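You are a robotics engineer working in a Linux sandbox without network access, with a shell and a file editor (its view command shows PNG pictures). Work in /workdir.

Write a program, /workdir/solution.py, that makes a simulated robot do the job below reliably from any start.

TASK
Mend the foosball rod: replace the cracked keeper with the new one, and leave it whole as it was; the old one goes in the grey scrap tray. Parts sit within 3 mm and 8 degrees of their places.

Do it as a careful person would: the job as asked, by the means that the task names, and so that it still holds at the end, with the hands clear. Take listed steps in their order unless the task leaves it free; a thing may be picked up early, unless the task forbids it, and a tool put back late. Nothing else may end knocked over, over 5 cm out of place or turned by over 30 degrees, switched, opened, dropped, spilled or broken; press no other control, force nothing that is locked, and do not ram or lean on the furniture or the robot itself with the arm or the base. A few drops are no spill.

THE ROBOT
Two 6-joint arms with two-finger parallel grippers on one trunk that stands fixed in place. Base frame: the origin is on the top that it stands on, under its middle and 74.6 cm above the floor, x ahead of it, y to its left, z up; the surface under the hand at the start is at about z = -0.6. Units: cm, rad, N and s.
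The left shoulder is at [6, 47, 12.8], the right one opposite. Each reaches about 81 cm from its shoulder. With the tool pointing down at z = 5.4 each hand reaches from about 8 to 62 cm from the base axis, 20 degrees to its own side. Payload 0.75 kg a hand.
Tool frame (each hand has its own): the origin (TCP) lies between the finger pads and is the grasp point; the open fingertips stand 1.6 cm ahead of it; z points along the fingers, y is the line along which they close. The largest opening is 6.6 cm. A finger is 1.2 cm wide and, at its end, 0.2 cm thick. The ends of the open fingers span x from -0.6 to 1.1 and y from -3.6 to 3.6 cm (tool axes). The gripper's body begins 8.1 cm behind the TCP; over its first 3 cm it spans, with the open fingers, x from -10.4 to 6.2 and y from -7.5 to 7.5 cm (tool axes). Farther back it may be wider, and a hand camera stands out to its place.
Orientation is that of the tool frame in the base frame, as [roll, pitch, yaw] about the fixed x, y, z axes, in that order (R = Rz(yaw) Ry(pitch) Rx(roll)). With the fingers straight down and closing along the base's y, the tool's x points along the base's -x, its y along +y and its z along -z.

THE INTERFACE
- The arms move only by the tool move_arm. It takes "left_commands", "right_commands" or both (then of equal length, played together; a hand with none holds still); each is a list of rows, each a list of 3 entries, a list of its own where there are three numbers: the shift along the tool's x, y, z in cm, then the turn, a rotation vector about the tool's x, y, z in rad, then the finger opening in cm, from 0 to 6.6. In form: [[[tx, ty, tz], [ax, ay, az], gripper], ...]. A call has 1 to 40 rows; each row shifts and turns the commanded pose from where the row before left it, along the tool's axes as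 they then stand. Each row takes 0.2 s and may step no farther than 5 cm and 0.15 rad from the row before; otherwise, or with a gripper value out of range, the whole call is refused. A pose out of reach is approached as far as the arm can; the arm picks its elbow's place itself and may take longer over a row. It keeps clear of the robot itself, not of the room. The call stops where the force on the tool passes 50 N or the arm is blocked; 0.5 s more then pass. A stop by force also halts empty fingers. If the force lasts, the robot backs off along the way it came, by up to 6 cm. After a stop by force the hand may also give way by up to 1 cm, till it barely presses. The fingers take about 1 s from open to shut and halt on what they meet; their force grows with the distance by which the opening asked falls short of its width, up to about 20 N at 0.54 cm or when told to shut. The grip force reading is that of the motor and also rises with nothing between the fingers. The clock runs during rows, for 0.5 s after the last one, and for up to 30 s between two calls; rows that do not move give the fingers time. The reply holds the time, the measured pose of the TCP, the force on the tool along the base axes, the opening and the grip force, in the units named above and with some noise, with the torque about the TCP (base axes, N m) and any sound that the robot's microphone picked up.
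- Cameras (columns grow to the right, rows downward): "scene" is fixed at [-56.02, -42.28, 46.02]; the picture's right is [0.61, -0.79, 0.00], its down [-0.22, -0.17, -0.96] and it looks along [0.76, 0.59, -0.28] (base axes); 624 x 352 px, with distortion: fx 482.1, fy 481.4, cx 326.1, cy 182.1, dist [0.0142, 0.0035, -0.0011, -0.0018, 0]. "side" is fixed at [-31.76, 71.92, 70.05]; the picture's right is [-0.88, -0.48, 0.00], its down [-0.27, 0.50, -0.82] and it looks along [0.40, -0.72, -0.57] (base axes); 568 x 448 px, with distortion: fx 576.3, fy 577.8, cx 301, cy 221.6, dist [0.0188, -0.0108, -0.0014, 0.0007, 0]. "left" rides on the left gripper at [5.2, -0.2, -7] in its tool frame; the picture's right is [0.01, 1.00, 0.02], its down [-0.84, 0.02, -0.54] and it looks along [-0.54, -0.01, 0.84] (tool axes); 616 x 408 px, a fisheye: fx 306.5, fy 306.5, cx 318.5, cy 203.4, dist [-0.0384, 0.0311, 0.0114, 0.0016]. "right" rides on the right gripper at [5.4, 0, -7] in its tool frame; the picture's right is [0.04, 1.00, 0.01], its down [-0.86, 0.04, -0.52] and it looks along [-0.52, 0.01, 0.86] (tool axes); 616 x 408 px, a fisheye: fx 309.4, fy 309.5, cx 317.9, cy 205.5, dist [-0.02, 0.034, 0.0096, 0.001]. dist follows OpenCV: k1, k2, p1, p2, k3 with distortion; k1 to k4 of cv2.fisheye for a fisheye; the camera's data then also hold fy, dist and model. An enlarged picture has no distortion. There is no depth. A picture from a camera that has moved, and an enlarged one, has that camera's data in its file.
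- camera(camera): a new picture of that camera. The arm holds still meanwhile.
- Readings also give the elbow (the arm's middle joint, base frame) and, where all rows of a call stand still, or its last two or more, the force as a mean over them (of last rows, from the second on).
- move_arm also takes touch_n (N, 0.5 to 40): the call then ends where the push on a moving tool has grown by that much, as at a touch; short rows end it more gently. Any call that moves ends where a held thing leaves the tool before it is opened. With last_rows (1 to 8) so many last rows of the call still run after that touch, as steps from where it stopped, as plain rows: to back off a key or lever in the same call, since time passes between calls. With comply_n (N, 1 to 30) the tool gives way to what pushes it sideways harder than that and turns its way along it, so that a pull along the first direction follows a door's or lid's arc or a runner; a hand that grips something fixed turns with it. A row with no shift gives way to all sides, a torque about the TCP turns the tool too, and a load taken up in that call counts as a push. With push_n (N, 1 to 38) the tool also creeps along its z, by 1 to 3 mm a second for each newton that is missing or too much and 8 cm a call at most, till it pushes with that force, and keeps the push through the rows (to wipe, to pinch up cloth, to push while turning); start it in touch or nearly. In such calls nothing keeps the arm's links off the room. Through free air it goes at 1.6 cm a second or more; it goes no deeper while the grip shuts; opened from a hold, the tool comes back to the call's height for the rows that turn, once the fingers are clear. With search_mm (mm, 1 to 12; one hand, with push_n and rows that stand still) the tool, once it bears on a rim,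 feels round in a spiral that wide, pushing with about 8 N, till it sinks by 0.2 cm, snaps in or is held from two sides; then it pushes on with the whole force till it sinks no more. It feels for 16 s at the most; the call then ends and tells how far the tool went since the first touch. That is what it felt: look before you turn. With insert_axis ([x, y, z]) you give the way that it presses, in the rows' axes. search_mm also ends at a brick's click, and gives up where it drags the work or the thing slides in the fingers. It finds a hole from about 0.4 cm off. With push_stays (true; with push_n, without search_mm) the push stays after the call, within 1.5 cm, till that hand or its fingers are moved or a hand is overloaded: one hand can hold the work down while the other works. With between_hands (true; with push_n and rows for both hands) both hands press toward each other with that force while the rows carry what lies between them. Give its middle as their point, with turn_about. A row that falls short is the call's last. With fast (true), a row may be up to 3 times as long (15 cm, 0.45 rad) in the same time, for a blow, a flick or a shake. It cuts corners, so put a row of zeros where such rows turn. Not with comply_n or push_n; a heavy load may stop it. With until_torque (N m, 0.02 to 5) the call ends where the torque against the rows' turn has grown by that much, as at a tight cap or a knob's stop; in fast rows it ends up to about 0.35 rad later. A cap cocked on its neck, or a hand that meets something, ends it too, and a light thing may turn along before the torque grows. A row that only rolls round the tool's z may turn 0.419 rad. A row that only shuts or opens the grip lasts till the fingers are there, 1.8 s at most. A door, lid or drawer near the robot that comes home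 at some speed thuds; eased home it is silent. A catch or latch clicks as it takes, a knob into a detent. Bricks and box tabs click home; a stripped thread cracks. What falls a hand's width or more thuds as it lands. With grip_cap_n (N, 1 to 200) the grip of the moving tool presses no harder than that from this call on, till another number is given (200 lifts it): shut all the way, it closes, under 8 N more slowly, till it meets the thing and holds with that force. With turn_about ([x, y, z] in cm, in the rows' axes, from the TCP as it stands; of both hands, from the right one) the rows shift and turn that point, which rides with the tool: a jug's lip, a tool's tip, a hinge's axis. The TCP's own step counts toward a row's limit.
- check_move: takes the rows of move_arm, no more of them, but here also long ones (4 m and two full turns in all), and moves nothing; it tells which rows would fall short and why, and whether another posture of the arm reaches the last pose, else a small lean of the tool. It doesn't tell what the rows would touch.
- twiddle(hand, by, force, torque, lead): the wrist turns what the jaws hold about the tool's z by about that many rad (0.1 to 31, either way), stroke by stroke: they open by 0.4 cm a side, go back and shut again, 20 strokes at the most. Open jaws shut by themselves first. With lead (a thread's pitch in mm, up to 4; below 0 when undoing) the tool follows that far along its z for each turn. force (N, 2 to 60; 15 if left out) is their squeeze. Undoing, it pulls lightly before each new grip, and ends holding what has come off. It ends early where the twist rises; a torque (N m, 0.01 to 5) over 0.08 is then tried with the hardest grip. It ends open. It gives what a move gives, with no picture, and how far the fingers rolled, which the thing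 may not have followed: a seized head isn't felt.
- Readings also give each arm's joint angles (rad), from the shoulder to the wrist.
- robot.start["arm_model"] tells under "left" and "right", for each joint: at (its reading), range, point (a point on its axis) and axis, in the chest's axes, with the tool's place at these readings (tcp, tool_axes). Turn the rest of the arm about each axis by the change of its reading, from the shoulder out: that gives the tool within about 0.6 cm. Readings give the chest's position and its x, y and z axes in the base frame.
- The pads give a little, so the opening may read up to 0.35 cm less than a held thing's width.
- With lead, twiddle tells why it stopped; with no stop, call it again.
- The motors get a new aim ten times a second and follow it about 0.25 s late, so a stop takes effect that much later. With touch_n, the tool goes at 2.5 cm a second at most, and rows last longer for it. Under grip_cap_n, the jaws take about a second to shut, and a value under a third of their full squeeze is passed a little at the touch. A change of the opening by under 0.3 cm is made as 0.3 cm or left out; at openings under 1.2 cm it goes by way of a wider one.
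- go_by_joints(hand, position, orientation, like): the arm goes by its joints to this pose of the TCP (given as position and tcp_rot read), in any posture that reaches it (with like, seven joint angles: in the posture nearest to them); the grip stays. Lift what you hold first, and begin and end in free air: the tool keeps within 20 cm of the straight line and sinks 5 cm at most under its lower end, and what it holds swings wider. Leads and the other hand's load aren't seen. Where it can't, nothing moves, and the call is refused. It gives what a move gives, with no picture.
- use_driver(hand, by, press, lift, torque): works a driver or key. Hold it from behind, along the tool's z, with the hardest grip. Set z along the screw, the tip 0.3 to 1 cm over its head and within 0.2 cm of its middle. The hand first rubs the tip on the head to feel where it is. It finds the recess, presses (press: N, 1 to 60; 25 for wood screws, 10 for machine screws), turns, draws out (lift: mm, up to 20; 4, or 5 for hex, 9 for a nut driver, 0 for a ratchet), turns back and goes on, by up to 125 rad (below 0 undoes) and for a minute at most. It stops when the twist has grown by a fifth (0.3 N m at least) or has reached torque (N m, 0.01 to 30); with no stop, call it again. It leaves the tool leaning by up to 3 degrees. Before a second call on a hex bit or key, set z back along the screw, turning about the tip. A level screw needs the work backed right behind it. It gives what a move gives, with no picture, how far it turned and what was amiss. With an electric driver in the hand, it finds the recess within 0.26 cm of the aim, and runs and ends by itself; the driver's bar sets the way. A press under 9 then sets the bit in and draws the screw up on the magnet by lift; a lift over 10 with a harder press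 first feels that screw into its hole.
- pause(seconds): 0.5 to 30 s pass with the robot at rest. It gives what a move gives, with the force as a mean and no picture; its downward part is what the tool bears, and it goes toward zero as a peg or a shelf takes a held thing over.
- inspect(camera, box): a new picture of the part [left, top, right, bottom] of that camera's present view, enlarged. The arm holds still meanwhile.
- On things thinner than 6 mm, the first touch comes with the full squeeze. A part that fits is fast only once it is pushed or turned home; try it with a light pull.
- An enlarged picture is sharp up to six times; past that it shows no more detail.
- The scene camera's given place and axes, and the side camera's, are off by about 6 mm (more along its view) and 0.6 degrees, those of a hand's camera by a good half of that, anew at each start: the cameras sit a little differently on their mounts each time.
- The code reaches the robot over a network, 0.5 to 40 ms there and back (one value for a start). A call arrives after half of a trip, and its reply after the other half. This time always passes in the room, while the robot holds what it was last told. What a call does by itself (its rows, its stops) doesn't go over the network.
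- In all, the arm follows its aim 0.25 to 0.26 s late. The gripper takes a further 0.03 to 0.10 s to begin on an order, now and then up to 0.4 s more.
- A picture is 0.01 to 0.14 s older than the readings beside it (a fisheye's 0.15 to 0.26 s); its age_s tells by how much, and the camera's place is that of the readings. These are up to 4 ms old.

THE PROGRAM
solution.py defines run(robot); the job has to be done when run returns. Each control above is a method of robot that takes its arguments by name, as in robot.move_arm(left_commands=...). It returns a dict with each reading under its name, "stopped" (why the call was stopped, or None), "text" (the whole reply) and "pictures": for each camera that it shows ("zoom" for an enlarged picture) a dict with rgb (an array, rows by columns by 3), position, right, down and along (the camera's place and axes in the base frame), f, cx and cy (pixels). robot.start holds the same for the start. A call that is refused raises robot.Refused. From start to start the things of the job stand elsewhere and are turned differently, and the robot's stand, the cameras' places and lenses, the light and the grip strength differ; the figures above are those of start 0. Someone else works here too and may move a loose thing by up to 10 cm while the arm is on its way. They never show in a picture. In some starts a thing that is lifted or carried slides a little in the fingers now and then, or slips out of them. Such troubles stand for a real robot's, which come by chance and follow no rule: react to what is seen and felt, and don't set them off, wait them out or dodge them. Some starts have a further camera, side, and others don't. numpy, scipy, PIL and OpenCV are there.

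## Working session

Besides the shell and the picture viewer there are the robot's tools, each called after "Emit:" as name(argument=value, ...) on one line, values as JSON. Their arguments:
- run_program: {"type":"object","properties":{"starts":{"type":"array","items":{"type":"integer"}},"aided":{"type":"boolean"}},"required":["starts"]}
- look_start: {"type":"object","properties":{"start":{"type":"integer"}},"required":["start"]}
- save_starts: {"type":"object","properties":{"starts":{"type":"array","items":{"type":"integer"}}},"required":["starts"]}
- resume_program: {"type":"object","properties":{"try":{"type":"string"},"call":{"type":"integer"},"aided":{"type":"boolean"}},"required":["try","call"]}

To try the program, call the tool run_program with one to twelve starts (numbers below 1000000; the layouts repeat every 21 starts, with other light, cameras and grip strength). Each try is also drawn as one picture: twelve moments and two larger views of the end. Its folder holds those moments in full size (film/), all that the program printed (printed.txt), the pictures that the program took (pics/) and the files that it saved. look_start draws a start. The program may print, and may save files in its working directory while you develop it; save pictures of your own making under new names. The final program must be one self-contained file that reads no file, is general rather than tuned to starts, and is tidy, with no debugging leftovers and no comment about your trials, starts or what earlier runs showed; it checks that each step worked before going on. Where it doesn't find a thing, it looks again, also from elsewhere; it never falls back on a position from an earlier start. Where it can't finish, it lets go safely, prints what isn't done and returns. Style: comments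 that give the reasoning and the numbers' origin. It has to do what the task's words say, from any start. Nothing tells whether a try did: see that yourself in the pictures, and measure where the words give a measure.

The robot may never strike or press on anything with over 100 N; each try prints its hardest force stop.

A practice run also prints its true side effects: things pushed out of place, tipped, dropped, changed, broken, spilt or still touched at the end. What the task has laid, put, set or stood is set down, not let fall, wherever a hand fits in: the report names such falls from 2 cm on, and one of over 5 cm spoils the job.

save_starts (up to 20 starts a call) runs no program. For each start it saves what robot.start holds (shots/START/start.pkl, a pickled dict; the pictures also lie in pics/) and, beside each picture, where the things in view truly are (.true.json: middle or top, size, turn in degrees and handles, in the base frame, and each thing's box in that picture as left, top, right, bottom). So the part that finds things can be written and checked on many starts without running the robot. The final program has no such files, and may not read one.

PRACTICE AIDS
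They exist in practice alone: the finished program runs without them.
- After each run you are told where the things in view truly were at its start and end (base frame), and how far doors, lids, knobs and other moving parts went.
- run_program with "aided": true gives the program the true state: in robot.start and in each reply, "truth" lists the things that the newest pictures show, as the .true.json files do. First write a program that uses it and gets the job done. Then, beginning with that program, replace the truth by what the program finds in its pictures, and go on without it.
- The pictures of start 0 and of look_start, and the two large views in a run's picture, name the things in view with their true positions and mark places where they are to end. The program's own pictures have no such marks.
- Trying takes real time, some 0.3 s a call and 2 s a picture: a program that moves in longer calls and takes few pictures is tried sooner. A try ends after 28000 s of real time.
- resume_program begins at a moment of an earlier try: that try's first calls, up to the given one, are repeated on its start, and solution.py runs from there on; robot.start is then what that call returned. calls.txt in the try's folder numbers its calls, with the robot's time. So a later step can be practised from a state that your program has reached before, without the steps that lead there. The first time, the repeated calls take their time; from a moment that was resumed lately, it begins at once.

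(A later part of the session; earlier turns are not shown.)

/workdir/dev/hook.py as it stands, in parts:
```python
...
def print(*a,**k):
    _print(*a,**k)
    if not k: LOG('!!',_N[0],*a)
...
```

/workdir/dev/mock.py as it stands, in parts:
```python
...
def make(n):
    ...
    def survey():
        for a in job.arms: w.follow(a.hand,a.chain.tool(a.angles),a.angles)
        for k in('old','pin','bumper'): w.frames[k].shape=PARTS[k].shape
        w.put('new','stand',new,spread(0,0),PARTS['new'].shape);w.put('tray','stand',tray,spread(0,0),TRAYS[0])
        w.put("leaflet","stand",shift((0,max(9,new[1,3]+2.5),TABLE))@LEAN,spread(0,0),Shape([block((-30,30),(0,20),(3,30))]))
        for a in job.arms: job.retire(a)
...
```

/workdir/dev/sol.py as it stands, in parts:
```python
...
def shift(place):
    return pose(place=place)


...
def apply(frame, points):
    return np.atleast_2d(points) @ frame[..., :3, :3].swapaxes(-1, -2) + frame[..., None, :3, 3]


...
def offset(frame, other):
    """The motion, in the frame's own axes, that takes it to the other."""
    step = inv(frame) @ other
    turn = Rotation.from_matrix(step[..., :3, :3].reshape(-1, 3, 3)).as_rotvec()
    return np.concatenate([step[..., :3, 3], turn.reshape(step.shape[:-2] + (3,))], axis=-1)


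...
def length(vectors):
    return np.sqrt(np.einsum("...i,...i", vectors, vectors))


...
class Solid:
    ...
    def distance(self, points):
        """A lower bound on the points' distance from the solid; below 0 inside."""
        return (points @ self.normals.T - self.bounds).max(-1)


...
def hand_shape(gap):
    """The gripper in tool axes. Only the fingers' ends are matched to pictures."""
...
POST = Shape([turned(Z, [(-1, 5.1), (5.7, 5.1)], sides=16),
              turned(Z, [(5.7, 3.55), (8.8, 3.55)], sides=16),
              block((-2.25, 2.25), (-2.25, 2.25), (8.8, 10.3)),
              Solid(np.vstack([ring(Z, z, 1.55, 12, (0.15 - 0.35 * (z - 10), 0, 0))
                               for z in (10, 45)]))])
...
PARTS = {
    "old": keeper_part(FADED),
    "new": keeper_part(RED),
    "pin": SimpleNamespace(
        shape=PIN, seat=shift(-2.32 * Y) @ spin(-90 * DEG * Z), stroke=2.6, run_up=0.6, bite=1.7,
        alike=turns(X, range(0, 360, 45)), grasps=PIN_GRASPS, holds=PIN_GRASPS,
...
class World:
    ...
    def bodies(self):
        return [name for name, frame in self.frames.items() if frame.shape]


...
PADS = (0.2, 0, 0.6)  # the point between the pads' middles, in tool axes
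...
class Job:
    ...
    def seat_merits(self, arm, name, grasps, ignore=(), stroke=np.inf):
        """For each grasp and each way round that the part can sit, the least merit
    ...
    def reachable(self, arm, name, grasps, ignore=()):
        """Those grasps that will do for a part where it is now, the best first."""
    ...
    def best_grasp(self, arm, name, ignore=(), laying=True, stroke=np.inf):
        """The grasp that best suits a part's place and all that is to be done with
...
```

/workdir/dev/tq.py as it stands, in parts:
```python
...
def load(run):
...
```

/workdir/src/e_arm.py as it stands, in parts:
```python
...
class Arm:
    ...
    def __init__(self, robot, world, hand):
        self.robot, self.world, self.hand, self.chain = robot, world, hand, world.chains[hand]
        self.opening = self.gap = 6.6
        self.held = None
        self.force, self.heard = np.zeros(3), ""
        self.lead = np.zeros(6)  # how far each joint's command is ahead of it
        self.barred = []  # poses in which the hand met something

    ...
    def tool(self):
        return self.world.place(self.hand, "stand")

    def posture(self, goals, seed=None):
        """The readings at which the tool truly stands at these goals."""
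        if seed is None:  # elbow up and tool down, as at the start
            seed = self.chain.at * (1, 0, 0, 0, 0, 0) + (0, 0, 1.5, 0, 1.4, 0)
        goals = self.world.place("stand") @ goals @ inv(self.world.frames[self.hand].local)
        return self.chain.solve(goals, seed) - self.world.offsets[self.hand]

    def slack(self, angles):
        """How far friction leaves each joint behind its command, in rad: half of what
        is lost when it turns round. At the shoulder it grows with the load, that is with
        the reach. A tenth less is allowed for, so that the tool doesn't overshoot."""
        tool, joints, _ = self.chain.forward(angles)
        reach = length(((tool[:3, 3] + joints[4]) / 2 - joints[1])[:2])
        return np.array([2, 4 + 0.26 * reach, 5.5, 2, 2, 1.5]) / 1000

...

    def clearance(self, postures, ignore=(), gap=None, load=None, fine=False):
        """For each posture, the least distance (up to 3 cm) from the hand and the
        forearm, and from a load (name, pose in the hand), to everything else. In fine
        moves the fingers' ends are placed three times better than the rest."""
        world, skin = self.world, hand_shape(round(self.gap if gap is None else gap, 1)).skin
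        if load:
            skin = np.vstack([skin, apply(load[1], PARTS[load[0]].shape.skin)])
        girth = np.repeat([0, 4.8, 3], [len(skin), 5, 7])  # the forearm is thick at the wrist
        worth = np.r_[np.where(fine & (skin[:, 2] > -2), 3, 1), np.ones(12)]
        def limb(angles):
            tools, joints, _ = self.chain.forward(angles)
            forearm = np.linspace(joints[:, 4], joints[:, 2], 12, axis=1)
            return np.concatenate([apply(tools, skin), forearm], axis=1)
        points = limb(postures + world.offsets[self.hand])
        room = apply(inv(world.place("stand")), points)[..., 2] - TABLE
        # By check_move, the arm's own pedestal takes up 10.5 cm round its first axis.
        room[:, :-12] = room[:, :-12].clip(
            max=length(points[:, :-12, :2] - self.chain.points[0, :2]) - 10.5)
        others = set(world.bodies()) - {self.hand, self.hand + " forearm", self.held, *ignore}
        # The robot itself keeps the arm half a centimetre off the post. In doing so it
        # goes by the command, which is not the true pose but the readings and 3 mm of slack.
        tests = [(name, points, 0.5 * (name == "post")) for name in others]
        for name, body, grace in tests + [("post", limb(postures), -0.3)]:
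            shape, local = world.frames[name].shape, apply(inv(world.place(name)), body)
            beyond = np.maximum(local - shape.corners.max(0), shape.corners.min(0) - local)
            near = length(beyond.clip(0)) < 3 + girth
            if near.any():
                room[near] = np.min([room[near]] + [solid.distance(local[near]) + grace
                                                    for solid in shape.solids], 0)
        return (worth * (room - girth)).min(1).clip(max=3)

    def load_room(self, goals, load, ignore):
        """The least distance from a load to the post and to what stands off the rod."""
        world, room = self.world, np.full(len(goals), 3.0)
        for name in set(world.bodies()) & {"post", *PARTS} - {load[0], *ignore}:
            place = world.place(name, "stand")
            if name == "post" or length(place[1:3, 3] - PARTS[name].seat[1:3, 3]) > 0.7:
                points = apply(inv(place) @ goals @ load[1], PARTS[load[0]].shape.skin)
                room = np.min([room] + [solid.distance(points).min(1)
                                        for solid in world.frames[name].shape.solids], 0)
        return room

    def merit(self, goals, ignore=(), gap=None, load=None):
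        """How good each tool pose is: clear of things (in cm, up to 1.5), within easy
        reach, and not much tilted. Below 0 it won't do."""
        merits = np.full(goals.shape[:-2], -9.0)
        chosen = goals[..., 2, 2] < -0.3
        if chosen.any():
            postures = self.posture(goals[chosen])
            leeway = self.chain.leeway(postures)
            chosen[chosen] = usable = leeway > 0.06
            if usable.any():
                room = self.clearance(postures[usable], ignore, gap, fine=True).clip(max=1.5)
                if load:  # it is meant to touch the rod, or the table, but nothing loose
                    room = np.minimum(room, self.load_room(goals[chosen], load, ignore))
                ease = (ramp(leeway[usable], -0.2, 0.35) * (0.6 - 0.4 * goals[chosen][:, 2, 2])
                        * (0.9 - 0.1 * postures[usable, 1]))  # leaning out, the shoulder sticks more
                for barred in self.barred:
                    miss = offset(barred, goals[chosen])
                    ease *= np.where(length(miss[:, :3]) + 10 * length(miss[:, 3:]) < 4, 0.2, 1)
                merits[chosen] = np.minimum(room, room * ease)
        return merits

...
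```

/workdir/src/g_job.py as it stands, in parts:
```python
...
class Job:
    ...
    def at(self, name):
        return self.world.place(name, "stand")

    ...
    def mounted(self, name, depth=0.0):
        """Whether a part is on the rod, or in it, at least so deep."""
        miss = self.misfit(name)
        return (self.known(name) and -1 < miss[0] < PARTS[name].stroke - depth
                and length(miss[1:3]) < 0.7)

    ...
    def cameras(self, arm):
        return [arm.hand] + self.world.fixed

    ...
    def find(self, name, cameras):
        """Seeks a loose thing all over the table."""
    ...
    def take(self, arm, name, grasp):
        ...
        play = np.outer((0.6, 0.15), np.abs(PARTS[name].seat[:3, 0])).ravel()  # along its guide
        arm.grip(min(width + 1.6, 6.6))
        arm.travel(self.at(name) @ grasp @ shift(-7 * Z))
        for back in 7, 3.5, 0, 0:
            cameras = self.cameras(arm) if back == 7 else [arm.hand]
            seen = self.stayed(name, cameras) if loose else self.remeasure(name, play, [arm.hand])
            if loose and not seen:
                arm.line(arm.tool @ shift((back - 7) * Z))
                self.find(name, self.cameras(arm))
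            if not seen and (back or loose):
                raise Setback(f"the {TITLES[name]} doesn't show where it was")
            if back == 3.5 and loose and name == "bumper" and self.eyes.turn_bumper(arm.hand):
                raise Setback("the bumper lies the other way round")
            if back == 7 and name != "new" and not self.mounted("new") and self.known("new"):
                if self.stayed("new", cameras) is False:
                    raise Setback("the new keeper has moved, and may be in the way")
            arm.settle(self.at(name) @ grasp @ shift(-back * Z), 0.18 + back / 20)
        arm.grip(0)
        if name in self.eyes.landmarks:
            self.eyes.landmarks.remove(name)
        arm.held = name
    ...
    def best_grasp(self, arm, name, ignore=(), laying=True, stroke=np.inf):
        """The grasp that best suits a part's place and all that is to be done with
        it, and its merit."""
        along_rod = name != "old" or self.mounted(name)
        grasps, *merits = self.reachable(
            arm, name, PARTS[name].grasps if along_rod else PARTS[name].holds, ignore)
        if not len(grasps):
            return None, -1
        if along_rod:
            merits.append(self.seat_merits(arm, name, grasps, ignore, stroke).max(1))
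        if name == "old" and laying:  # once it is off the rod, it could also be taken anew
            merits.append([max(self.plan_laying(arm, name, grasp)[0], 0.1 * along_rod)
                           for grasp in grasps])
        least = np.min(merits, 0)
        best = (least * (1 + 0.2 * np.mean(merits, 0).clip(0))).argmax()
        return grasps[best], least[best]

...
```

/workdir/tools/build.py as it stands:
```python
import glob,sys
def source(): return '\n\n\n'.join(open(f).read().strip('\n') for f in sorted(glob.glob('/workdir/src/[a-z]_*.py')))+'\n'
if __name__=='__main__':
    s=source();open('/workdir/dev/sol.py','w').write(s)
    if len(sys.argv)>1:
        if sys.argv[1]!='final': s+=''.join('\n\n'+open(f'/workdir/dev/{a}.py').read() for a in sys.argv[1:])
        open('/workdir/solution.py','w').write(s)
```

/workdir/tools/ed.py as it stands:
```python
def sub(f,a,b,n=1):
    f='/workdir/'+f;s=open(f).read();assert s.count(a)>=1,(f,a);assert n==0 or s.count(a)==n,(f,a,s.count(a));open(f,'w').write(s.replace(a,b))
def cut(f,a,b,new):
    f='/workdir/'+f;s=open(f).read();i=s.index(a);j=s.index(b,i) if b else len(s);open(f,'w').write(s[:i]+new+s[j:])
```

```bash
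cd /workdir && python3 - <<'EOF'
import json,glob,numpy as np
o=[]
for n in range(21):
    for m in (n,n+21,n+42,n+63):
        T={}
        for f in glob.glob(f'shots/{m}/**/*.true.json',recursive=True):
            j=json.load(open(f));j=j if isinstance(j,list) else j.get('things',j)
            for t in j: T[t['name']]=t
        if 'cracked keeper' in T and 'black end bumper' in T: break
    else: continue
    c=lambda t:np.array(t.get('centre',t.get('middle')))[:2]
    k=c(T['cracked keeper']);b=c(T['black end bumper']);x=(b-k)/np.linalg.norm(b-k);y=np.array([-x[1],x[0]])
    o.append((round(-k@y,1),round(-k@x,1),n,k.round(1).tolist()))
for l in sorted(o,reverse=True): print(l)
EOF
```

```text
(np.float64(-9.7), np.float64(0.1), 12, [9.4, -2.4])
(np.float64(-10.8), np.float64(1.6), 8, [10.9, -1.1])
(np.float64(-10.8), np.float64(1.1), 17, [10.8, -0.8])
(np.float64(-12.2), np.float64(0.4), 5, [12.0, -2.1])
(np.float64(-12.9), np.float64(0.5), 13, [12.8, -1.5])
(np.float64(-13.5), np.float64(-3.8), 10, [12.9, -5.5])
(np.float64(-13.6), np.float64(-1.6), 16, [13.3, -3.3])
(np.float64(-14.4), np.float64(2.6), 3, [14.6, 0.0])
(np.float64(-14.9), np.float64(0.5), 0, [14.6, -2.8])
(np.float64(-15.7), np.float64(1.3), 7, [15.8, 0.2])
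(np.float64(-17.3), np.float64(-2.9), 19, [16.5, -5.9])
(np.float64(-17.6), np.float64(-0.5), 14, [17.5, -1.6])
(np.float64(-18.0), np.float64(-0.7), 6, [18.0, -1.4])
(np.float64(-18.5), np.float64(0.5), 9, [18.4, -2.0])
(np.float64(-19.1), np.float64(-0.3), 15, [19.0, -1.5])
(np.float64(-19.4), np.float64(0.7), 2, [19.4, 0.1])
(np.float64(-19.7), np.float64(-0.9), 18, [19.7, -0.4])
(np.float64(-20.6), np.float64(0.4), 4, [20.6, -1.1])
```

```bash
cd /workdir && export OMP_NUM_THREADS=1 && mkdir -p /tmp/a /tmp/b && cp dev/mock.py /tmp/a/ && cp dev/mock.py /tmp/b/ && cp old/v29/sol.py /tmp/a/ && sed '/^# ---- development hooks/,$d' runs/028_start300/solution.py > /tmp/b/sol.py && ((cd /tmp/a; python3 mock.py "[222,452,297,443,48,281,214,425,431,460]" >/tmp/m0) & (cd /tmp/b; python3 mock.py "[222,452,297,443,48,281,214,425,431,460]" > /tmp/m1); wait); cat /tmp/m0; echo; cat /tmp/m1 | cut -c1-200
```

```text
3 ok post [ 1.2 -9.2] new [-3.2  4.5] 17s shift new; new keeper had to be moved first
48 ok post [ -1.6 -10.8] new [15.2 -3.7] 36s shift new; cracked keeper needs a better grip
149 ok post [ 0.9 -9. ] new [4.4 9.6] 13s 
171 ok post [ 0.7 -9.8] new [19.2  2.3] 15s shift new
184 ok post [ 0.1 -8.9] new [2.1 4.5] 15s shift new
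222 FAIL post [ -1.1 -10.5] new [12.3  8.7] 65s slide short pin 11; slide short pin 1; lock pin didn't come off; slide short pin 1; fingers missed lock pin; cracked keeper needs a better grip; shift pin; lock pin had to be moved first; shift pin; lock pin had to be moved first; shift pin; lock pin had to be moved first; shift pin; lock pin had to be moved first; shift pin; lock pin had to be moved first; shift pin; lock pin had to be moved first; shift pin; lock pin had to be moved first
239 ok post [  3.5 -10. ] new [20.4  2.6] 11s 
281 ok post [ 2.3 -9.8] new [7.8 9.9] 26s cracked keeper needs a better grip; no free way for arm
330 ok post [ 1.4 -9.7] new [8.9 8.3] 13s 
389 ok post [ 0.5 -8.6] new [10.   6.4] 15s slide short pin 19
429 ok post [-0.5 -9.3] new [2.3 9.3] 12s 
434 ok post [  0.9 -10.5] new [-2.5  9.3] 12s 
452 FAIL post [-1.6 -9.8] new [0.6 5. ] 16s lock pin can't be taken where it is x7
475 ok post [ 2.2 -9.5] new [15.7 -4.2] 13s shift new
488 ok post [-0.3 -8.9] new [16.7 -3.4] 17s shift new

34 ok post [ 4.2 -9.3] new [9.5 9.8] 12s 
113 ok post [  0.1 -10.1] new [-2.8  4.5] 15s shift new; new keeper had to be moved first
151 ok post [ 1.9 -8.9] new [-3.5 10.4] 12s 
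173 ok post [  0.6 -10.2] new [19.1  9.4] 13s 
214 ok post [ 1.7 -9.7] new [7.8 4.2] 34s shift new; cracked keeper needs a better grip
230 ok post [-0.7 -9.6] new [4.6 8.5] 13s 
242 ok post [  0.8 -10.9] new [14.3  7. ] 12s 
297 FAIL post [ -1.1 -10.6] new [19.7  6.7] 69s slide short pin 13; slide short pin 3; lock pin didn't come off; slide short pin 1; fingers missed lock pin; cracked keeper needs a better grip; shift p
364 ok post [ 1.2 -9.5] new [10.5  6.5] 13s 
425 ok post [ 1.3 -9.8] new [12.1  5.1] 35s cracked keeper needs a better grip; shift old
431 ok post [  1.1 -10.5] new [3.7 8.4] 23s cracked keeper needs a better grip
443 FAIL post [-1.9 -9.2] new [15. 10.] 13s lock pin can't be taken where it is x7
460 ok post [-0.4 -9.9] new [1.8 7.1] 18s no free way for arm
477 ok post [-0.8 -9.4] new [18.4 -4.4] 14s 
499 ok post [ -0.2 -10.1] new [ 7.1 -4.4] 17s shift newmkdir: cannot create directory ‘/tmp/a’: File exists
mkdir: cannot create directory ‘/tmp/b’: File exists
```

```bash
cd /workdir && export OMP_NUM_THREADS=1 && mkdir -p /tmp/va /tmp/vb && cp dev/mock.py /tmp/va/ && cp dev/mock.py /tmp/vb/ && cp old/v29/sol.py /tmp/va/ && sed '/^# ---- development hooks/,$d' runs/028_start300/solution.py > /tmp/vb/sol.py && ((cd /tmp/va; python3 mock.py "[222,452,297,443,48,281,214,425,431,460]" >/tmp/m0) & (cd /tmp/vb; python3 mock.py "[222,452,297,443,48,281,214,425,431,460]" > /tmp/m1); wait) && (cat /tmp/m0; echo; cat /tmp/m1) | cut -c1-160
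```

```text
222 ok post [ -1.1 -10.5] new [12.3  8.7] 15s 
452 FAIL post [-1.6 -9.8] new [0.6 5. ] 19s slide short pin 18; shift new; slide short pin 11 x2; slide short pin 0; slide short pin 11 x2; slide short pin 0; s
297 FAIL post [ -1.1 -10.6] new [19.7  6.7] 16s slide short pin 16 x2; slide short pin 0; slide short pin 16 x2; slide short pin 0; slide short pin 16 x2; slide
443 ok post [-1.9 -9.2] new [15. 10.] 20s RIGHT; slide short pin 18
48 ok post [ -1.6 -10.8] new [15.2 -3.7] 15s shift new
281 ok post [ 2.3 -9.8] new [7.8 9.9] 13s 
214 ok post [ 1.7 -9.7] new [7.8 4.2] 15s shift new
425 ok post [ 1.3 -9.8] new [12.1  5.1] 17s shift new
431 ok post [  1.1 -10.5] new [3.7 8.4] 25s cracked keeper needs a better grip
460 ok post [-0.4 -9.9] new [1.8 7.1] 13s 

222 FAIL post [ -1.1 -10.5] new [12.3  8.7] 17s slide short pin 11; slide short pin 1; lock pin didn't come off; slide short pin 1; a place is out of reach; sli
452 FAIL post [-1.6 -9.8] new [0.6 5. ] 15s lock pin can't be taken where it is x7
297 FAIL post [ -1.1 -10.6] new [19.7  6.7] 15s slide short pin 13; slide short pin 3; lock pin didn't come off; slide short pin 1; a place is out of reach; sli
443 FAIL post [-1.9 -9.2] new [15. 10.] 13s lock pin can't be taken where it is x7
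48 ok post [ -1.6 -10.8] new [15.2 -3.7] 13s shift new
281 ok post [ 2.3 -9.8] new [7.8 9.9] 11s 
214 ok post [ 1.7 -9.7] new [7.8 4.2] 13s shift new
425 ok post [ 1.3 -9.8] new [12.1  5.1] 37s cracked keeper needs a better grip; shift old
431 ok post [  1.1 -10.5] new [3.7 8.4] 22s cracked keeper needs a better grip
460 ok post [-0.4 -9.9] new [1.8 7.1] 11s 
```

```bash
cd /workdir && grep -h "Setback" runs/01[689]*/printed.txt runs/02[2378]*/printed.txt | sort | uniq -c | sort -rn; grep -l "didn't come off\|doesn't go in\|isn't home\." runs/01[689]*/printed.txt runs/02[2378]*/printed.txt
```

```text
     15 Setback: the arm was stopped on its way.
      7 Setback: there is no room to take the lock pin.
      7 Setback: the new keeper doesn't show where it was.
      7 Setback: the hand was stopped.
      5 Setback: the hand met something.
      5 Setback: the bumper doesn't show where it was.
      4 Setback: the new keeper isn't home.
      4 Setback: the hand doesn't get down into the tray.
      4 Setback: the bumper lies the other way round.
      2 Setback: there is no place to put the lock pin down.
      2 Setback: the lock pin isn't home.
      2 Setback: the cracked keeper doesn't get down to its place.
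      2 Setback: the bumper doesn't go in.
      2 Setback: a place is out of reach.
      1 Setback: there is no place to put the bumper down.
      1 Setback: the lock pin didn't come off.
      1 Setback: the bumper slipped out of the fingers.
      1 Setback: the bumper needs a better grip.
      1 Setback: the bumper can't be taken where it lies.
      1 Setback: no free way for the arm.
runs/019_start138/printed.txt
runs/022_start162/printed.txt
runs/023_start213/printed.txt
runs/027_start0/printed.txt
runs/027_start27/printed.txt
runs/027_start3/printed.txt
runs/028_start307/printed.txt
```

```bash
cd /workdir && export OMP_NUM_THREADS=1 && python3 - <<'EOF'
import sys;sys.path.insert(0,'tools')
from ed import *
e='src/e_arm.py';g='src/g_job.py'
sub(e,'''        # goes by the command, which is not the true pose but the readings and 3 mm of slack.
''','''        # goes by the readings and the command's lead, so these must be clear as well.
''')
sub(e,'[("post", limb(postures), -0.3)]','[("post", limb(postures), -lead)]')
sub(e,'gap=None, load=None, fine=False):','gap=None, load=None, fine=False, lead=0.0):')
sub(e,'''                room = self.clearance(postures[usable], ignore, gap, fine=True).clip(max=1.5)
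''','''                # Where it places a load, the command leads by the joints' slack: 3 mm.
                room = self.clearance(postures[usable], ignore, gap, fine=True,
                                      lead=0.3 * bool(load)).clip(max=1.5)
''')
sub(g,'''                self.find(name, self.cameras(arm))
            if not seen and (back or loose):
''','''                self.find(name, self.cameras(arm))
            elif back and not seen:  # it may be in view from another side
                arm.barred.append(self.at(name) @ grasp)
            if not seen and (back or loose):
''')
sub(e,'# poses in which the hand met something','# poses that have proved bad, as where the hand met something')
EOF
python3 tools/build.py; cd dev; (python3 mock.py "[48,281,214,425,431,460]+list(range(0,12))" > /tmp/m0 &  python3 mock.py "[3,149,184,389,429,488]+list(range(12,26))" > /tmp/m1; wait); cat /tmp/m0 /tmp/m1 | cut -c1-150; cd ..; cat src/d_vision.py src/f_eyes.py
```

```text
48 ok post [ -1.6 -10.8] new [15.2 -3.7] 14s shift new
281 ok post [ 2.3 -9.8] new [7.8 9.9] 11s 
214 ok post [ 1.7 -9.7] new [7.8 4.2] 14s shift new
425 ok post [ 1.3 -9.8] new [12.1  5.1] 37s cracked keeper needs a better grip; shift old
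431 ok post [  1.1 -10.5] new [3.7 8.4] 23s cracked keeper needs a better grip
460 ok post [-0.4 -9.9] new [1.8 7.1] 13s 
0 ok post [  1.4 -17. ] new [10.1  9.2] 10s 
1 ok post [ -1.1 -18.4] new [ 1.3 -4.6] 15s shift new
2 ok post [ -0.7 -16.3] new [ 6.2 -6.2] 12s 
3 ok post [ 1.2 -9.2] new [-3.2  4.5] 22s slide short pin 15; slide short pin 3; lock pin didn't come off; slide short pin 1; a place is out of reach;
4 ok post [  2.9 -20.7] new [18.7  1.2] 13s shift new
5 ok post [ -0.1 -19.6] new [-2.7 10.5] 15s 
6 ok post [  0.7 -16. ] new [19.3 -2.6] 12s shift new
7 ok post [  0.3 -12.9] new [12.2 10.3] 9s 
8 ok post [ -0.3 -15.9] new [18.5 -8.9] 9s 
9 ok post [ -0.2 -15.1] new [3.8 5.2] 9s 
10 ok post [ -1.3 -20.1] new [7.1 9.6] 12s 
11 ok post [  1.9 -10.1] new [20.7  2.7] 17s no free way for arm
3 ok post [ 1.2 -9.2] new [-3.2  4.5] 22s slide short pin 15; slide short pin 3; lock pin didn't come off; slide short pin 1; a place is out of reach;
149 ok post [ 0.9 -9. ] new [4.4 9.6] 13s 
184 ok post [ 0.1 -8.9] new [2.1 4.5] 18s shift new
389 ok post [ 0.5 -8.6] new [10.   6.4] 15s slide short pin 19
429 ok post [-0.5 -9.3] new [2.3 9.3] 14s 
488 ok post [-0.3 -8.9] new [16.7 -3.4] 20s shift new; slide short pin 19
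12 ok post [  1.4 -12.4] new [19.3  7.6] 9s 
13 ok post [  1.7 -19.8] new [19.7 10.2] 10s 
14 ok post [  0.5 -18.3] new [21.3 -3.9] 10s 
15 ok post [ -2.1 -17.7] new [ 7.9 10. ] 14s 
16 ok post [  1.7 -16.4] new [0.8 4.3] 15s shift new
17 ok post [  1.9 -11.6] new [5.3 7.7] 12s 
18 ok post [  1.1 -13.6] new [ 8.4 -7.5] 10s 
19 ok post [  0.7 -14.9] new [4.1 8.8] 14s 
20 ok post [  1.  -15.7] new [21.6 -4.1] 10s 
21 ok post [ -3.1 -19.6] new [20.9  3.9] 13s 
22 ok post [  3.3 -16.8] new [5.6 8.8] 11s 
23 ok post [ -0.6 -13.5] new [12.2  5.2] 11s 
24 ok post [ -1.9 -12.7] new [17.3  4.6] 11s 
25 ok post [  0.2 -11.1] new [-2.  9.] 11s 
# ---------------------------------------------------------------------------
# Seeing: a shape's outline is drawn where the filter expects it, and is moved
# onto the picture's edges, first by a search and then by least squares.
# ---------------------------------------------------------------------------

RANDOM = np.random.default_rng(0)


def ramp(values, zero, one):
    return np.clip((values - zero) / (one - zero), 0, 1)


class View:
    """An enlarged picture, which has no distortion, and maps made of it."""

    def __init__(self, camera, picture):
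        self.eye = camera + " eye"
        self.f, self.centre = picture["f"], np.array([picture["cx"], picture["cy"]])
        self.rgb = cv2.GaussianBlur(picture["rgb"].astype(np.float32), (0, 0), 0.7)
        self.size = np.array(self.rgb.shape[1::-1])
        # Soft classes from ratios of the channels, since light and cast differ.
        red, green, blue = np.moveaxis(self.rgb + 8, 2, 0)
        top = np.maximum(np.maximum(red, green), blue)
        low = np.minimum(np.minimum(red, green), blue)
        bright = top / np.percentile(top[::8, ::8], 85)
        self.colours = np.zeros((8,) + top.shape, np.float32)
        self.colours[RED] = ramp(green / red, 0.6, 0.43)
        self.colours[FADED] = ramp(green / red, 0.85, 0.6)
        self.colours[YELLOW] = ramp(blue / green, 0.55, 0.25) * ramp(green / red, 0.55, 0.7)
        self.colours[BLUE] = ramp(red / blue, 1.0, 0.75)
        self.colours[BLACK] = ramp(bright, 0.5, 0.27) * ramp(low / top, 0.4, 0.6)
        self.colours[PALE] = ramp(low / top, 0.55, 0.8) * ramp(bright, 0.25, 0.45)
        self.levels = {}

    def project(self, points):
        return points[..., :2] / np.maximum(points[..., 2:], 0.5) * self.f + self.centre

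    def holds(self, pixels, margin=-3):
        return ((pixels >= -margin) & (pixels < self.size + margin)).all(-1)

    def flow(self, points):
        """Pixels that these points move per small motion in the camera's axes."""
        depth = points[:, 2, None, None]
        slide = (np.eye(2, 3) - points[:, :2, None] / depth * Z) * self.f / depth
        return np.concatenate([slide, np.cross(points[:, None], slide)], 2)

    def level(self, step):
        """Edge directions and colours in cells of so many pixels, with an empty border."""
        if step not in self.levels:
            def coarse(layer):
                small = cv2.resize(layer, None, fx=1 / step, fy=1 / step,
                                   interpolation=cv2.INTER_AREA)
                return np.pad(cv2.GaussianBlur(small, (0, 0), 1.5), 1)
            dx, dy = cv2.Sobel(self.rgb, -1, 1, 0) / 8, cv2.Sobel(self.rgb, -1, 0, 1) / 8
            xx, yy, xy = (np.einsum("ijk,ijk->ij", *pair) for pair in ((dx, dx), (dy, dy), (dx, dy)))
            # Directions go by their double angle, so that clutter averages to nothing.
            norm = (xx + yy + 30) / min(step / 2 + 0.5, 3)
            self.levels[step] = (coarse((xx - yy) / norm), coarse(2 * xy / norm),
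                                 np.array([coarse(layer) for layer in self.colours]))
        return self.levels[step]

    def likeness(self, line, pixels, step):
        """How well an outline fits at each of many sets of pixels: it should run
        along edges, with its colour on the inside only."""
        cosine, sine, colours = self.level(step)
        rows, columns = cosine.shape

        def cells(inward):
            at = ((pixels + 0.5) / step + (1 - inward * line.normals)).astype(np.int32)
            return at[..., 1].clip(0, rows - 1) * columns + at[..., 0].clip(0, columns - 1)
        (nx, ny), on, layers = line.normals.T, cells(0), line.colours * rows * columns
        return (cosine.take(on) * (nx * nx - ny * ny) + sine.take(on) * 2 * nx * ny
                + colours.take(layers + cells(2)) - 0.7 * colours.take(layers + cells(-2))).mean(-1)

    def edges_near(self, line, reach):
        """Along each normal: where edges lie, in pixels, and how much each is believed."""
        steps = np.arange(-reach - 2.5, reach + 2.6, 0.5)
        rays = line.pixels[:, None] + steps[:, None] * line.normals[:, None]
        along = line.normals[:, None, ::-1] * (1, -1)
        profile = sum(cv2.remap(self.rgb, (rays + side * along).astype(np.float32), None,
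                                cv2.INTER_LINEAR, borderMode=cv2.BORDER_REPLICATE)
                      for side in (-2, -1, 0, 1, 2)) / 5
        slope = length(profile[:, 6:-4] - profile[:, 4:-6])
        slope = np.pad(slope, ((0, 0), (1, 1)), constant_values=1e3)
        before, slope, after = slope[:, :-2], slope[:, 1:-1], slope[:, 2:]
        peaks = (slope > before) & (slope >= after)
        places = steps[5:-5] + peaks * (before - after) / np.minimum(before + after - 2 * slope,
                                                                    -1e-6) / 4
        at = rays.round().astype(int).clip(0, self.size - 1)
        colour = self.colours[line.colours[:, None], at[..., 1], at[..., 0]]
        agrees = np.where(line.outer[:, None], ramp(colour[:, :-10] - 0.7 * colour[:, 10:],
                                                    -0.4, 0.5), 1)
        return places, peaks * agrees * slope ** 2 / (slope ** 2 + 8 ** 2), colour[:, len(steps) // 2 - 5]


def outline(world, view, names, trial=None, most=200, margin=-3, hiders=None):
    """Samples of the bodies' visible edges: points in the camera's frame, pixels,
    outward normals, colours, and whether they lie on a solid's silhouette."""
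    camera, parts = world.trace(view.eye, trial)[0], []
    for number, name in enumerate(names):
        shape, local = world.frames[name].shape, inv(camera) @ world.trace(name, trial)[0]
        facing = np.einsum("ik,ijk->ij", inv(local)[:3, 3] - shape.edges[:, 0],
                           shape.edges[:, 2:]) > 0
        outer = facing[:, 0] != facing[:, 1]
        shown = np.nonzero(outer | facing.all(1) & shape.sharp)[0]
        first, second = apply(local, shape.edges[shown, 0]), apply(local, shape.edges[shown, 1])
        spans = np.minimum(length(view.project(first) - view.project(second)), 900) + 1e-6
        ends = np.cumsum(spans)
        marks = np.arange(1, ends[-1], np.clip(ends[-1] / most, 2, 1600 / most))
        edge = np.searchsorted(ends, marks)
        way = (second - first)[edge]
        points = first[edge] + way * ((ends[edge] - marks) / spans[edge])[:, None]
        pixels = view.project(points)
        normals = unit(view.project(points + 0.01 * unit(way)) - pixels)[:, ::-1] * (1, -1)
        inner = view.project(points + 0.01 * unit(apply(local, shape.middles[shown[edge]]) - points))
        normals *= np.sign(((pixels - inner) * normals).sum(1, keepdims=True))
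        seen = (points[:, 2] > 1) & view.holds(pixels, margin)
        parts.append([values[seen] for values in (
            np.full(len(edge), number), points, pixels, normals,
            shape.colours[shown[edge]], outer[shown[edge]])])
    fields = [np.concatenate(values) for values in zip(*parts)]
    seen, rays, ranges = np.ones(len(fields[1]), bool), unit(fields[1]), length(fields[1])
    for name in hiders or world.bodies():
        eye = inv(world.trace(name, trial)[0]) @ camera
        for solid in world.frames[name].shape.solids:
            seen &= solid.entry(eye[:3, 3], rays @ eye[:3, :3].T) > ranges - 0.02
    labels = "bodies", "points", "pixels", "normals", "colours", "outer"
    return SimpleNamespace(**{label: values[seen] for label, values in zip(labels, fields)})


def silhouette(line, most=150):
    """At most so many of the line's outer samples."""
    chosen = np.nonzero(line.outer)[0]
    chosen = chosen[::len(chosen) // most + 1]
    return SimpleNamespace(**{label: values[chosen] for label, values in vars(line).items()})


def search(world, view, names):
    """Tries poses drawn from the filter's doubt, ever closer round the best ones,
    and returns the error terms that explain the winner."""
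    line = silhouette(outline(world, view, names, margin=20))
    if len(line.points) < 15:
        return None
    local, rates = world.between(view.eye, names[0])
    doubt = rates @ world.covariance @ rates.T + 1e-10 * np.eye(6)
    flow = (view.flow(line.points) @ adjoint(local)).reshape(-1, 6)
    metric = flow.T @ flow / len(flow)
    blur = np.sqrt(np.trace(metric @ doubt))
    if blur < 3:
        return np.zeros(len(world.covariance))
    points, trust = apply(inv(local), line.points), np.linalg.inv(doubt)
    tries = 1.5 * RANDOM.normal(size=(3000, 6)) @ np.linalg.cholesky(doubt).T
    # No cell is wider than a quarter of the doubt, nor so wide that the shape is lost.
    widest = min(blur / 4, length(line.pixels.std(0)) / 8)
    for step in [s for s in (8, 8, 4, 4, 2, 2) if s <= max(widest, 2)] + [1, 1]:
        scores = view.likeness(line, view.project(apply(nudged(local, tries), points)), step)
        best = tries[np.argsort(0.003 * ((tries @ trust) * tries).sum(1) - scores)[:40]]
        stir = np.linalg.cholesky(np.linalg.inv(trust + metric / (0.8 * step) ** 2))
        tries = np.vstack([best, np.repeat(best, 20, 0) + RANDOM.normal(size=(800, 6)) @ stir.T])
    return world.covariance @ rates.T @ trust @ best[0]


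def match(world, view, names):
    """Fits a group of bodies to a picture without changing the world. Returns the
    fit, with each body's share of silhouette that lies on an edge, or None if
    too little of them would show."""
    trial, first = search(world, view, names), world.frames[names[0]]
    if trial is None:
        return None
    for reach in 9, 5, 3:
        line = outline(world, view, names, trial)
        if line.outer.sum() < 15:
            return None
        places, beliefs, inside = view.edges_near(line, reach)
        flow = np.einsum("ni,nij->nj", line.normals, view.flow(line.points))
        rates, weights = np.zeros((len(flow), len(trial))), np.where(line.outer, 1.0, 0.5)
        for number, name in enumerate(names):
            local, motion = world.between(view.eye, name, trial)
            own = line.bodies == number
            rates[own] = flow[own] @ adjoint(local) @ motion
            # Neighbouring samples share their errors: a body counts for 20 at most.
            weights[own] *= min(0.2, 20 / max(own.sum(), 1))
        slop = np.hypot(0.7, (0.1 if first.shape.rough else 0.02) * view.f / line.points[:, 2:])
        targets = places + (rates @ trial)[:, None]
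        for width in np.geomspace(reach / 2, reach / 5, 6):
            misses, scale = targets - (rates @ trial)[:, None], np.maximum(width, slop)
            shares = beliefs * np.exp(-0.5 * (misses / scale) ** 2)
            shares *= weights[:, None] / (shares.sum(1, keepdims=True) + 0.1) / scale ** 2
            gain = np.eye(len(trial)) + world.covariance @ (rates.T * shares.sum(1)) @ rates
            trial = np.linalg.solve(gain, world.covariance @ (rates.T @ (shares * targets).sum(1)))
    hits = ramp((beliefs * (np.abs(misses) < 1.6 * slop)).max(1), 0.05, 0.3)
    groups = [line.outer & (line.bodies == number) for number in range(len(names))]
    tinted = line.outer & (line.colours != PLAIN)
    whole = outline(world, view, names, trial, margin=1e4, hiders=names)
    covariance = np.linalg.solve(gain, world.covariance)
    if first.shape.rough:  # it is placed, but mustn't calibrate anything else
        others = np.delete(np.arange(len(trial)), first.terms)
        trial[others] = 0
        covariance[np.ix_(others, others)] = world.covariance[np.ix_(others, others)]
    return SimpleNamespace(
        change=trial, covariance=covariance, line=line, shown=line.outer.sum() / whole.outer.sum(),
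        quality=hits[line.outer].mean(), colour=(inside[tinted].sum() + 1) / (tinted.sum() + 2),
        shares={name: hits[own].mean() for name, own in zip(names, groups) if own.sum() >= 15})


def guesses(world, view, names, rests, count):
    """Sweeps the first body, with what hangs on it, over the table in each of its
    ways to rest (poses in its parent), and returns the likeliest poses."""
    frame = world.frames[names[0]]
    parent, camera = world.place(frame.parent), world.place(view.eye, frame.parent)
    # Everything that either hand could reach, in steps of 0.6 cm.
    grid = np.mgrid[-14:40:0.6, -36:36:0.6, 0:1].reshape(3, -1).T
    grid = apply(inv(parent), grid) * (1, 1, 0)
    middles = apply(inv(camera), grid + rests[0][:3, 3])
    shown = (middles[:, 2] > 5) & view.holds(view.project(middles), 10)
    if not shown.any():
        return []
    step = int(np.clip(round(0.25 * view.f / np.median(middles[shown, 2])), 1, 8))
    grid, before, found = grid[shown], frame.local, []
    # An outline keeps its form over a patch that is small beside the camera's distance.
    patches = np.unique((grid - grid.min(0)) // (0.5 * np.median(middles[shown, 2])), axis=0,
                        return_inverse=True)[1].ravel()
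    for patch, rest in itertools.product(range(patches.max() + 1), rests):
        places = grid[patches == patch]
        frame.local = shift(places.mean(0)) @ rest
        line = silhouette(outline(world, view, names, None, 100, 1e4, names), 50 * len(names))
        if len(line.points) >= 10:
            moved = line.points + ((places - places.mean(0)) @ camera[:3, :3])[:, None]
            scores = view.likeness(line, view.project(moved.astype(np.float32)), step)
            found += [(scores[i], shift(places[i]) @ rest) for i in np.argsort(-scores)[:30]]
    frame.local, best = before, []
    for _, guess in sorted(found, key=lambda pair: -pair[0]):
        if len(best) < count and all(length(guess[:3, 3] - other[:3, 3]) > 3 for other in best):
            best.append(guess)
    return best
# ---------------------------------------------------------------------------
# Looking: which pictures to take, and what to believe of them.
# ---------------------------------------------------------------------------

GOOD = 0.62  # a right fit has 75 to 100 % of its silhouette on edges, a chance one under half


class Eyes:
    def __init__(self, robot, world):
        self.robot, self.world = robot, world
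        self.landmarks = ["stand", "old", "pin", "bumper"]  # what is known to stay put
        self.sought = set()  # what hasn't been followed from a known pose on

    def view(self, camera, points=None):
        """An enlarged picture of these points (stand's frame), or a wide one without
        them. None if they lie outside the camera's view."""
        lens = self.robot.start["pictures"][camera]
        size, centre = np.array(lens["rgb"].shape[1::-1]), np.array([lens["cx"], lens["cy"]])
        # Farther out than 36 degrees a fisheye's picture stretches too much.
        limits = np.array([centre - 195, centre + 195] if camera in HANDS else [0 * size, size])
        low, high = limits
        if points is not None:
            local = apply(self.world.place("stand", camera + " eye"), points)
            angles = np.arctan2(length(local[:, :2]), local[:, 2])[:, None].clip(max=1.4)
            radii = angles if camera in HANDS else np.tan(angles)
            pixels = (centre + lens["f"] * radii * unit(local[:, :2])).clip(*limits)
            low, high = pixels.min(0), pixels.max(0)
            if (high - low).min() < 5:
                return None
        half = np.maximum((high - low) / 2, size / 12)  # sharp up to six times
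        box = np.array([(low + high) / 2 - half, (low + high) / 2 + half]).clip(0, size)
        picture = self.robot.inspect(camera=camera, box=box.astype(int).ravel().tolist())
        picture = picture["pictures"]["zoom"]
        if camera in HANDS:
            self.world.follow(camera, read_camera(picture) @ inv(self.world.mounts[camera]))
        return View(camera, picture)

    def around(self, name, margin):
        """The corners of a box round a body, in the stand's frame."""
        corners = self.world.frames[name].shape.corners
        box = itertools.product(*zip(corners.min(0) - margin, corners.max(0) + margin))
        return apply(self.world.place(name, "stand"), list(box))

    def use(self, view, names):
        """Corrects the world by what a picture shows of a group of bodies. Returns
        for each that should show whether it did."""
        seen = {}
        while view and names:
            fit = match(self.world, view, names)
            # A scrap of outline would fit anywhere within a wide doubt.
            unsure = self.world.doubt(names[0], view.eye)[:3].max() > 0.7
            if not fit or not fit.shares or unsure and fit.shown < 0.3:
                break
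            worst = min(fit.shares, key=fit.shares.get)
            if fit.shares[worst] >= GOOD and fit.colour > 0.25:
                self.world.accept(fit.change, fit.covariance)
                return {**seen, **dict.fromkeys(fit.shares, True)}
            seen[worst], names = False, [name for name in names if name != worst]
        return seen

    def look(self, name, cameras):
        """Measures a body with each of these cameras. True if one of them saw it,
        False if none did that should have, None if it is hidden from all."""
        verdicts = []
        for camera in cameras:
            margin = 2 + 2 * self.world.doubt(name, camera + " eye")[:3].max()
            view = self.view(camera, None if camera in HANDS else self.around(name, margin))
            self.use(view, [other for other in self.landmarks if other != name])
            verdicts += self.use(view, [name]).values()
        return max(verdicts, default=None)

    def turn_bumper(self, hand):
        """Only a close picture tells a found bumper's ends apart, by the bevel on the
        closed one. Puts its pose right, and returns True if it was end for end."""
        if "bumper" not in self.sought:
            return False
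        world, view, fits = self.world, self.view(hand), []
        frame, doubt = world.frames["bumper"], spread(0.15, 0.03)
        world.loosen("bumper", doubt)
        for shape in REVERSED_BUMPER, BUMPER:
            frame.shape = shape
            fits.append(match(world, view, ["bumper"]))
        wrong = all(fits) and fits[0].quality > fits[1].quality
        if wrong:
            world.put("bumper", frame.parent, frame.local @ spin(np.pi * Z), doubt, BUMPER)
        self.use(view, ["bumper"])
        return wrong

    def find(self, names, camera, rests, shapes):
        """Seeks a body, with what hangs on it, all over one camera's view. Each likely
        place gets an enlarged picture, and the best fit of all is taken if it is good."""
        world, name = self.world, names[0]
        parent, best = world.frames[name].parent, (0, None)
        # The stand is level, at a height known to 1 cm; the rest lies on its table.
        doubt = (1, 1, 0.25, 0.02, 0.02, 0.25) if parent else (1, 1, 0.7, 0, 0, 0.1)
        least = 0.82 if name == "bumper" else 0.7  # any dark corner looks a little like it
        world.frames[name].shape = None
        twins = [world.place(other, parent)[:3, 3] for other in {"old", "new"} & {*world.bodies()}]
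        wide = self.view(camera)
        if parent:
            self.use(wide, self.landmarks)
        world.frames[name].shape = shapes[0]
        for guess in guesses(world, wide, names, rests, 5):
            if parent and any(length(guess[:3, 3] - twin) < 2.5 for twin in twins):
                continue
            world.put(name, parent, guess, doubt, shapes[0])
            view = self.view(camera, self.around(name, 3))
            # The wide picture tells neither how a keeper is twisted nor how a small
            # part lies, so all these ways compete.
            starts = [guess]
            if name in ("old", "new"):
                starts += list(guess @ turns(Z, range(30, 180, 30)))
            elif name in PARTS:
                starts += list(shift(guess[:3, 3] * (1, 1, 0)) @ rests)
            for number, (start, shape) in enumerate(itertools.product(starts, shapes)):
                world.put(name, parent, start, doubt, shape)
                fit = view and match(world, view, names)
                if number == 0 and not (fit and fit.quality > 0.3):
                    break
                if fit and fit.quality > least and fit.colour > 0.4 and fit.shown > 0.4:
                    best = max(best, (fit.quality + 0.3 * fit.colour, (start, shape, fit)),
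                               key=lambda pair: pair[0])
        if not best[1]:
            world.frames[name].shape = None
            return False
        guess, shape, fit = best[1]
        world.put(name, parent, guess, doubt, shape)
        world.accept(fit.change, fit.covariance)
        self.sought.add(name)
        return True

    def clutter(self, spots, cameras):
        """For places on the table, how unlike bare table the 5 cm round each look:
        bare, it has no strong edge and the table's usual hue. One clear view is enough."""
        disc = np.mgrid[-5:5.1:0.25, -5:5.1:0.25, 0:1].reshape(3, -1).T
        points, result = spots[:, None] + disc[length(disc) < 5], np.full(len(spots), 9.0)
        for camera in cameras:
            view = self.view(camera, points[:, ::50].reshape(-1, 3))
            if not view:
                continue
            local = apply(self.world.place("stand", view.eye), points)
            scale = view.f / np.median(local[..., 2])
            light = np.log(cv2.GaussianBlur(view.rgb, (0, 0), max(0.1 * scale, 0.5)) + 10)
            slope = np.hypot(*(length(part) for part in np.gradient(light, axis=(0, 1)))) * scale
            pixels = view.project(local)
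            inside = view.holds(pixels)
            columns, rows = np.moveaxis(pixels.astype(int).clip(0, view.size - 1), -1, 0)
            hue = (light - light.mean(2, keepdims=True))[rows, columns]
            if inside.any():
                odd = slope[rows, columns] + 4 * length(hue - np.median(hue[inside], 0))
                result = np.minimum(result, np.percentile(np.where(inside, odd, 9), 98, axis=1))
        return result
```

```bash
cd /workdir/dev && export OMP_NUM_THREADS=1 && cat > /tmp/q2.py <<'EOF'
import sys;sys.path.insert(0,'/workdir/dev')
from mock import *
for n in eval(sys.argv[1]):
    job=make(n);job.survey();L=job.left;part=PARTS['pin']
    G,M=job.reachable(L,'pin',part.grasps,['new']);S=job.seat_merits(L,'pin',G,['new']);sk=hand_shape(1.7).skin;out=[]
    for gr,m,s in zip(G,M,S):
        T=part.seat@shift(np.outer([0,1.3,2.6,3.2],X))@gr
        q=L.posture(T);P=apply(L.chain.tool(np.nan_to_num(q)),sk);D=np.min([x.distance(P).min(-1) for x in POST.solids],0)
        out.append((min(m,s.max()),D,m,T[0,:3,2],T[0,:3,0],apply(gr,PADS)[0],s))
    print(n,job.at('post')[:3,3],job.best_grasp(L,'pin')[1],job.best_grasp(L,'pin',['new'])[1])
    for o in sorted(out,key=lambda o:-o[0])[:5]: print(o[1].round(1),'m',round(o[2],2),'z',o[3].round(2),'x',o[4].round(2),o[5].round(1),'s0 %.3f smax %.3f'%(o[6][0],o[6].max()),o[6].argmax())
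EOF
python3 /tmp/q2.py "[3,222,297]"
```

```text
3 [ 1.2 -9.2 -9.4] 0.098120326513117 0.098120326513117
[2.4 1.8 1.4 0.9] m 0.52 z [ 0.9  0.3 -0.4] x [-0.3  0.9  0.1] [ 0.3 -0.   0. ] s0 0.098 smax 0.098 0
[ 0.9  0.8 -0.3 -0.9] m 0.71 z [ 0.4  0.3 -0.9] x [-0.1  0.9  0.3] [ 0.3 -0.   0. ] s0 0.019 smax 0.098 1
[1.9 1.3 0.8 0.5] m 0.35 z [ 0.8  0.5 -0.3] x [-0.5  0.9  0.2] [ 0.3 -0.   0. ] s0 0.098 smax 0.098 0
[ 1.   1.1 -0.  -0.6] m 0.17 z [ 0.4  0.3 -0.9] x [-0.1  0.9  0.3] [ 0.2 -0.2  0.4] s0 0.057 smax 0.098 1
[2.8 2.  1.7 1.3] m 0.1 z [ 0.9  0.3 -0.4] x [-0.3  0.9  0.1] [ 0.2 -0.4  0.2] s0 0.098 smax 0.098 0
222 [ -1.1 -10.5  -9.7] 0.01882105420324759 0.01882105420324759
[ 1.1  0.  -0.3 -0.3] m 0.09 z [ 0.4  0.2 -0.9] x [ 0.1 -1.  -0.2] [ 0.1 -0.2  0.4] s0 0.019 smax 0.019 0
[ 0.7 -0.3 -0.4 -0.5] m 0.3 z [ 0.4  0.2 -0.9] x [ 0.1 -1.  -0.2] [ 0.3 -0.   0. ] s0 0.007 smax 0.007 0
[ 1.6  0.7  0.  -0.4] m 0.05 z [ 0.9  0.3 -0.4] x [-0.3  0.9  0.1] [ 0.2 -0.4  0.2] s0 -0.000 smax -0.000 0
[ 1.2  0.4 -0.4 -0.7] m 0.27 z [ 0.9  0.3 -0.4] x [-0.3  0.9  0.1] [ 0.3 -0.   0. ] s0 -0.097 smax -0.072 7
[ 0.6  0.1 -0.7 -0.9] m 0.07 z [ 0.8  0.5 -0.3] x [-0.5  0.9  0.2] [ 0.2 -0.4  0.1] s0 -0.130 smax -0.102 7
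297 [ -1.1 -10.6  -9.4] 0.031247236317308913 0.031247236317308913
[ 1.3  0.3 -0.3 -0.2] m 0.09 z [ 0.4  0.2 -0.9] x [ 0.1 -1.  -0.2] [ 0.1 -0.2  0.4] s0 0.031 smax 0.031 0
[ 1.  -0.1 -0.4 -0.4] m 0.3 z [ 0.4  0.2 -0.9] x [ 0.1 -1.  -0.2] [ 0.3 -0.   0. ] s0 0.012 smax 0.012 0
[ 1.6  0.7 -0.  -0.4] m 0.09 z [ 0.9  0.3 -0.4] x [-0.3  0.9  0.1] [ 0.2 -0.4  0.2] s0 -0.014 smax -0.014 0
[ 1.3  0.3 -0.4 -0.8] m 0.41 z [ 0.9  0.3 -0.4] x [-0.3  0.9  0.1] [ 0.3 -0.   0. ] s0 -0.110 smax -0.085 7
[ 0.6  0.  -0.7 -0.9] m 0.07 z [ 0.8  0.5 -0.3] x [-0.5  0.9  0.2] [ 0.2 -0.4  0.1] s0 -0.118 smax -0.114 7
```

```bash
cd /workdir && export OMP_NUM_THREADS=1 && python3 - <<'EOF'
import sys;sys.path.insert(0,'tools')
from ed import *
e='src/e_arm.py';g='src/g_job.py'
sub(e,'"""The least distance from a load to the post and to what stands off the rod."""','"""The least distance from a load to the parts that stand off the rod."""')
sub(e,'set(world.bodies()) & {"post", *PARTS} - {load[0], *ignore}','set(world.bodies()) & set(PARTS) - {load[0], *ignore}')
sub(e,'if name == "post" or length(place','if length(place')
sub(g,'''            merits.append(self.seat_merits(arm, name, grasps, ignore, stroke).max(1))
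''','''            ways = self.seat_merits(arm, name, grasps, ignore, stroke)
            turn = offset(PARTS[name].seat @ PARTS[name].alike, self.at(name))[:, 3:]
            merits.append(ways[:, length(turn).argmin()] if self.mounted(name) else ways.max(1))
''')
EOF
python3 tools/build.py; cd dev; python3 /tmp/q2.py "[3]"; (python3 mock.py "$(cat /tmp/near0)" > /tmp/m0 &  python3 mock.py "$(cat /tmp/near1)" > /tmp/m1; wait); cat /tmp/m0 /tmp/m1 | cut -c1-150 | grep -v "s $"
```

```text
3 [ 1.2 -9.2 -9.4] 0.5215076684378938 0.5215076684378938
[ 0.9  0.8 -0.3 -0.9] m 0.71 z [ 0.4  0.3 -0.9] x [-0.1  0.9  0.3] [ 0.3 -0.   0. ] s0 0.019 smax 0.522 1
[2.4 1.8 1.4 0.9] m 0.52 z [ 0.9  0.3 -0.4] x [-0.3  0.9  0.1] [ 0.3 -0.   0. ] s0 0.522 smax 0.522 0
[1.9 1.3 0.8 0.5] m 0.35 z [ 0.8  0.5 -0.3] x [-0.5  0.9  0.2] [ 0.3 -0.   0. ] s0 0.352 smax 0.352 0
[ 1.   1.1 -0.  -0.6] m 0.17 z [ 0.4  0.3 -0.9] x [-0.1  0.9  0.3] [ 0.2 -0.2  0.4] s0 0.057 smax 0.239 1
[2.8 2.  1.7 1.3] m 0.1 z [ 0.9  0.3 -0.4] x [-0.3  0.9  0.1] [ 0.2 -0.4  0.2] s0 0.239 smax 0.239 0
3 ok post [ 1.2 -9.2] new [-3.2  4.5] 15s shift new; new keeper had to be moved first
48 ok post [ -1.6 -10.8] new [15.2 -3.7] 13s shift new
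171 ok post [ 0.7 -9.8] new [19.2  2.3] 14s shift new
184 ok post [ 0.1 -8.9] new [2.1 4.5] 16s shift new
222 FAIL post [ -1.1 -10.5] new [12.3  8.7] 58s slide short pin 11; slide short pin 1; lock pin didn't come off; slide short pin 1; fingers missed loc
389 ok post [ 0.5 -8.6] new [10.   6.4] 17s slide short pin 19
452 FAIL post [-1.6 -9.8] new [0.6 5. ] 22s lock pin can't be taken where it is x7
475 ok post [ 2.2 -9.5] new [15.7 -4.2] 15s shift new
488 ok post [-0.3 -8.9] new [16.7 -3.4] 24s shift new; slide short pin 19
113 ok post [  0.1 -10.1] new [-2.8  4.5] 14s shift new; new keeper had to be moved first
151 ok post [ 1.9 -8.9] new [-3.5 10.4] 29s cracked keeper needs a better grip
214 ok post [ 1.7 -9.7] new [7.8 4.2] 12s shift new
297 FAIL post [ -1.1 -10.6] new [19.7  6.7] 15s slide short pin 13; slide short pin 3; lock pin didn't come off; slide short pin 1; a place is out of 
425 ok post [ 1.3 -9.8] new [12.1  5.1] 87s cracked keeper needs a better grip; shift old
431 ok post [  1.1 -10.5] new [3.7 8.4] 30s cracked keeper needs a better grip
443 FAIL post [-1.9 -9.2] new [15. 10.] 18s lock pin can't be taken where it is x7
499 ok post [ -0.2 -10.1] new [ 7.1 -4.4] 20s shift new
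```

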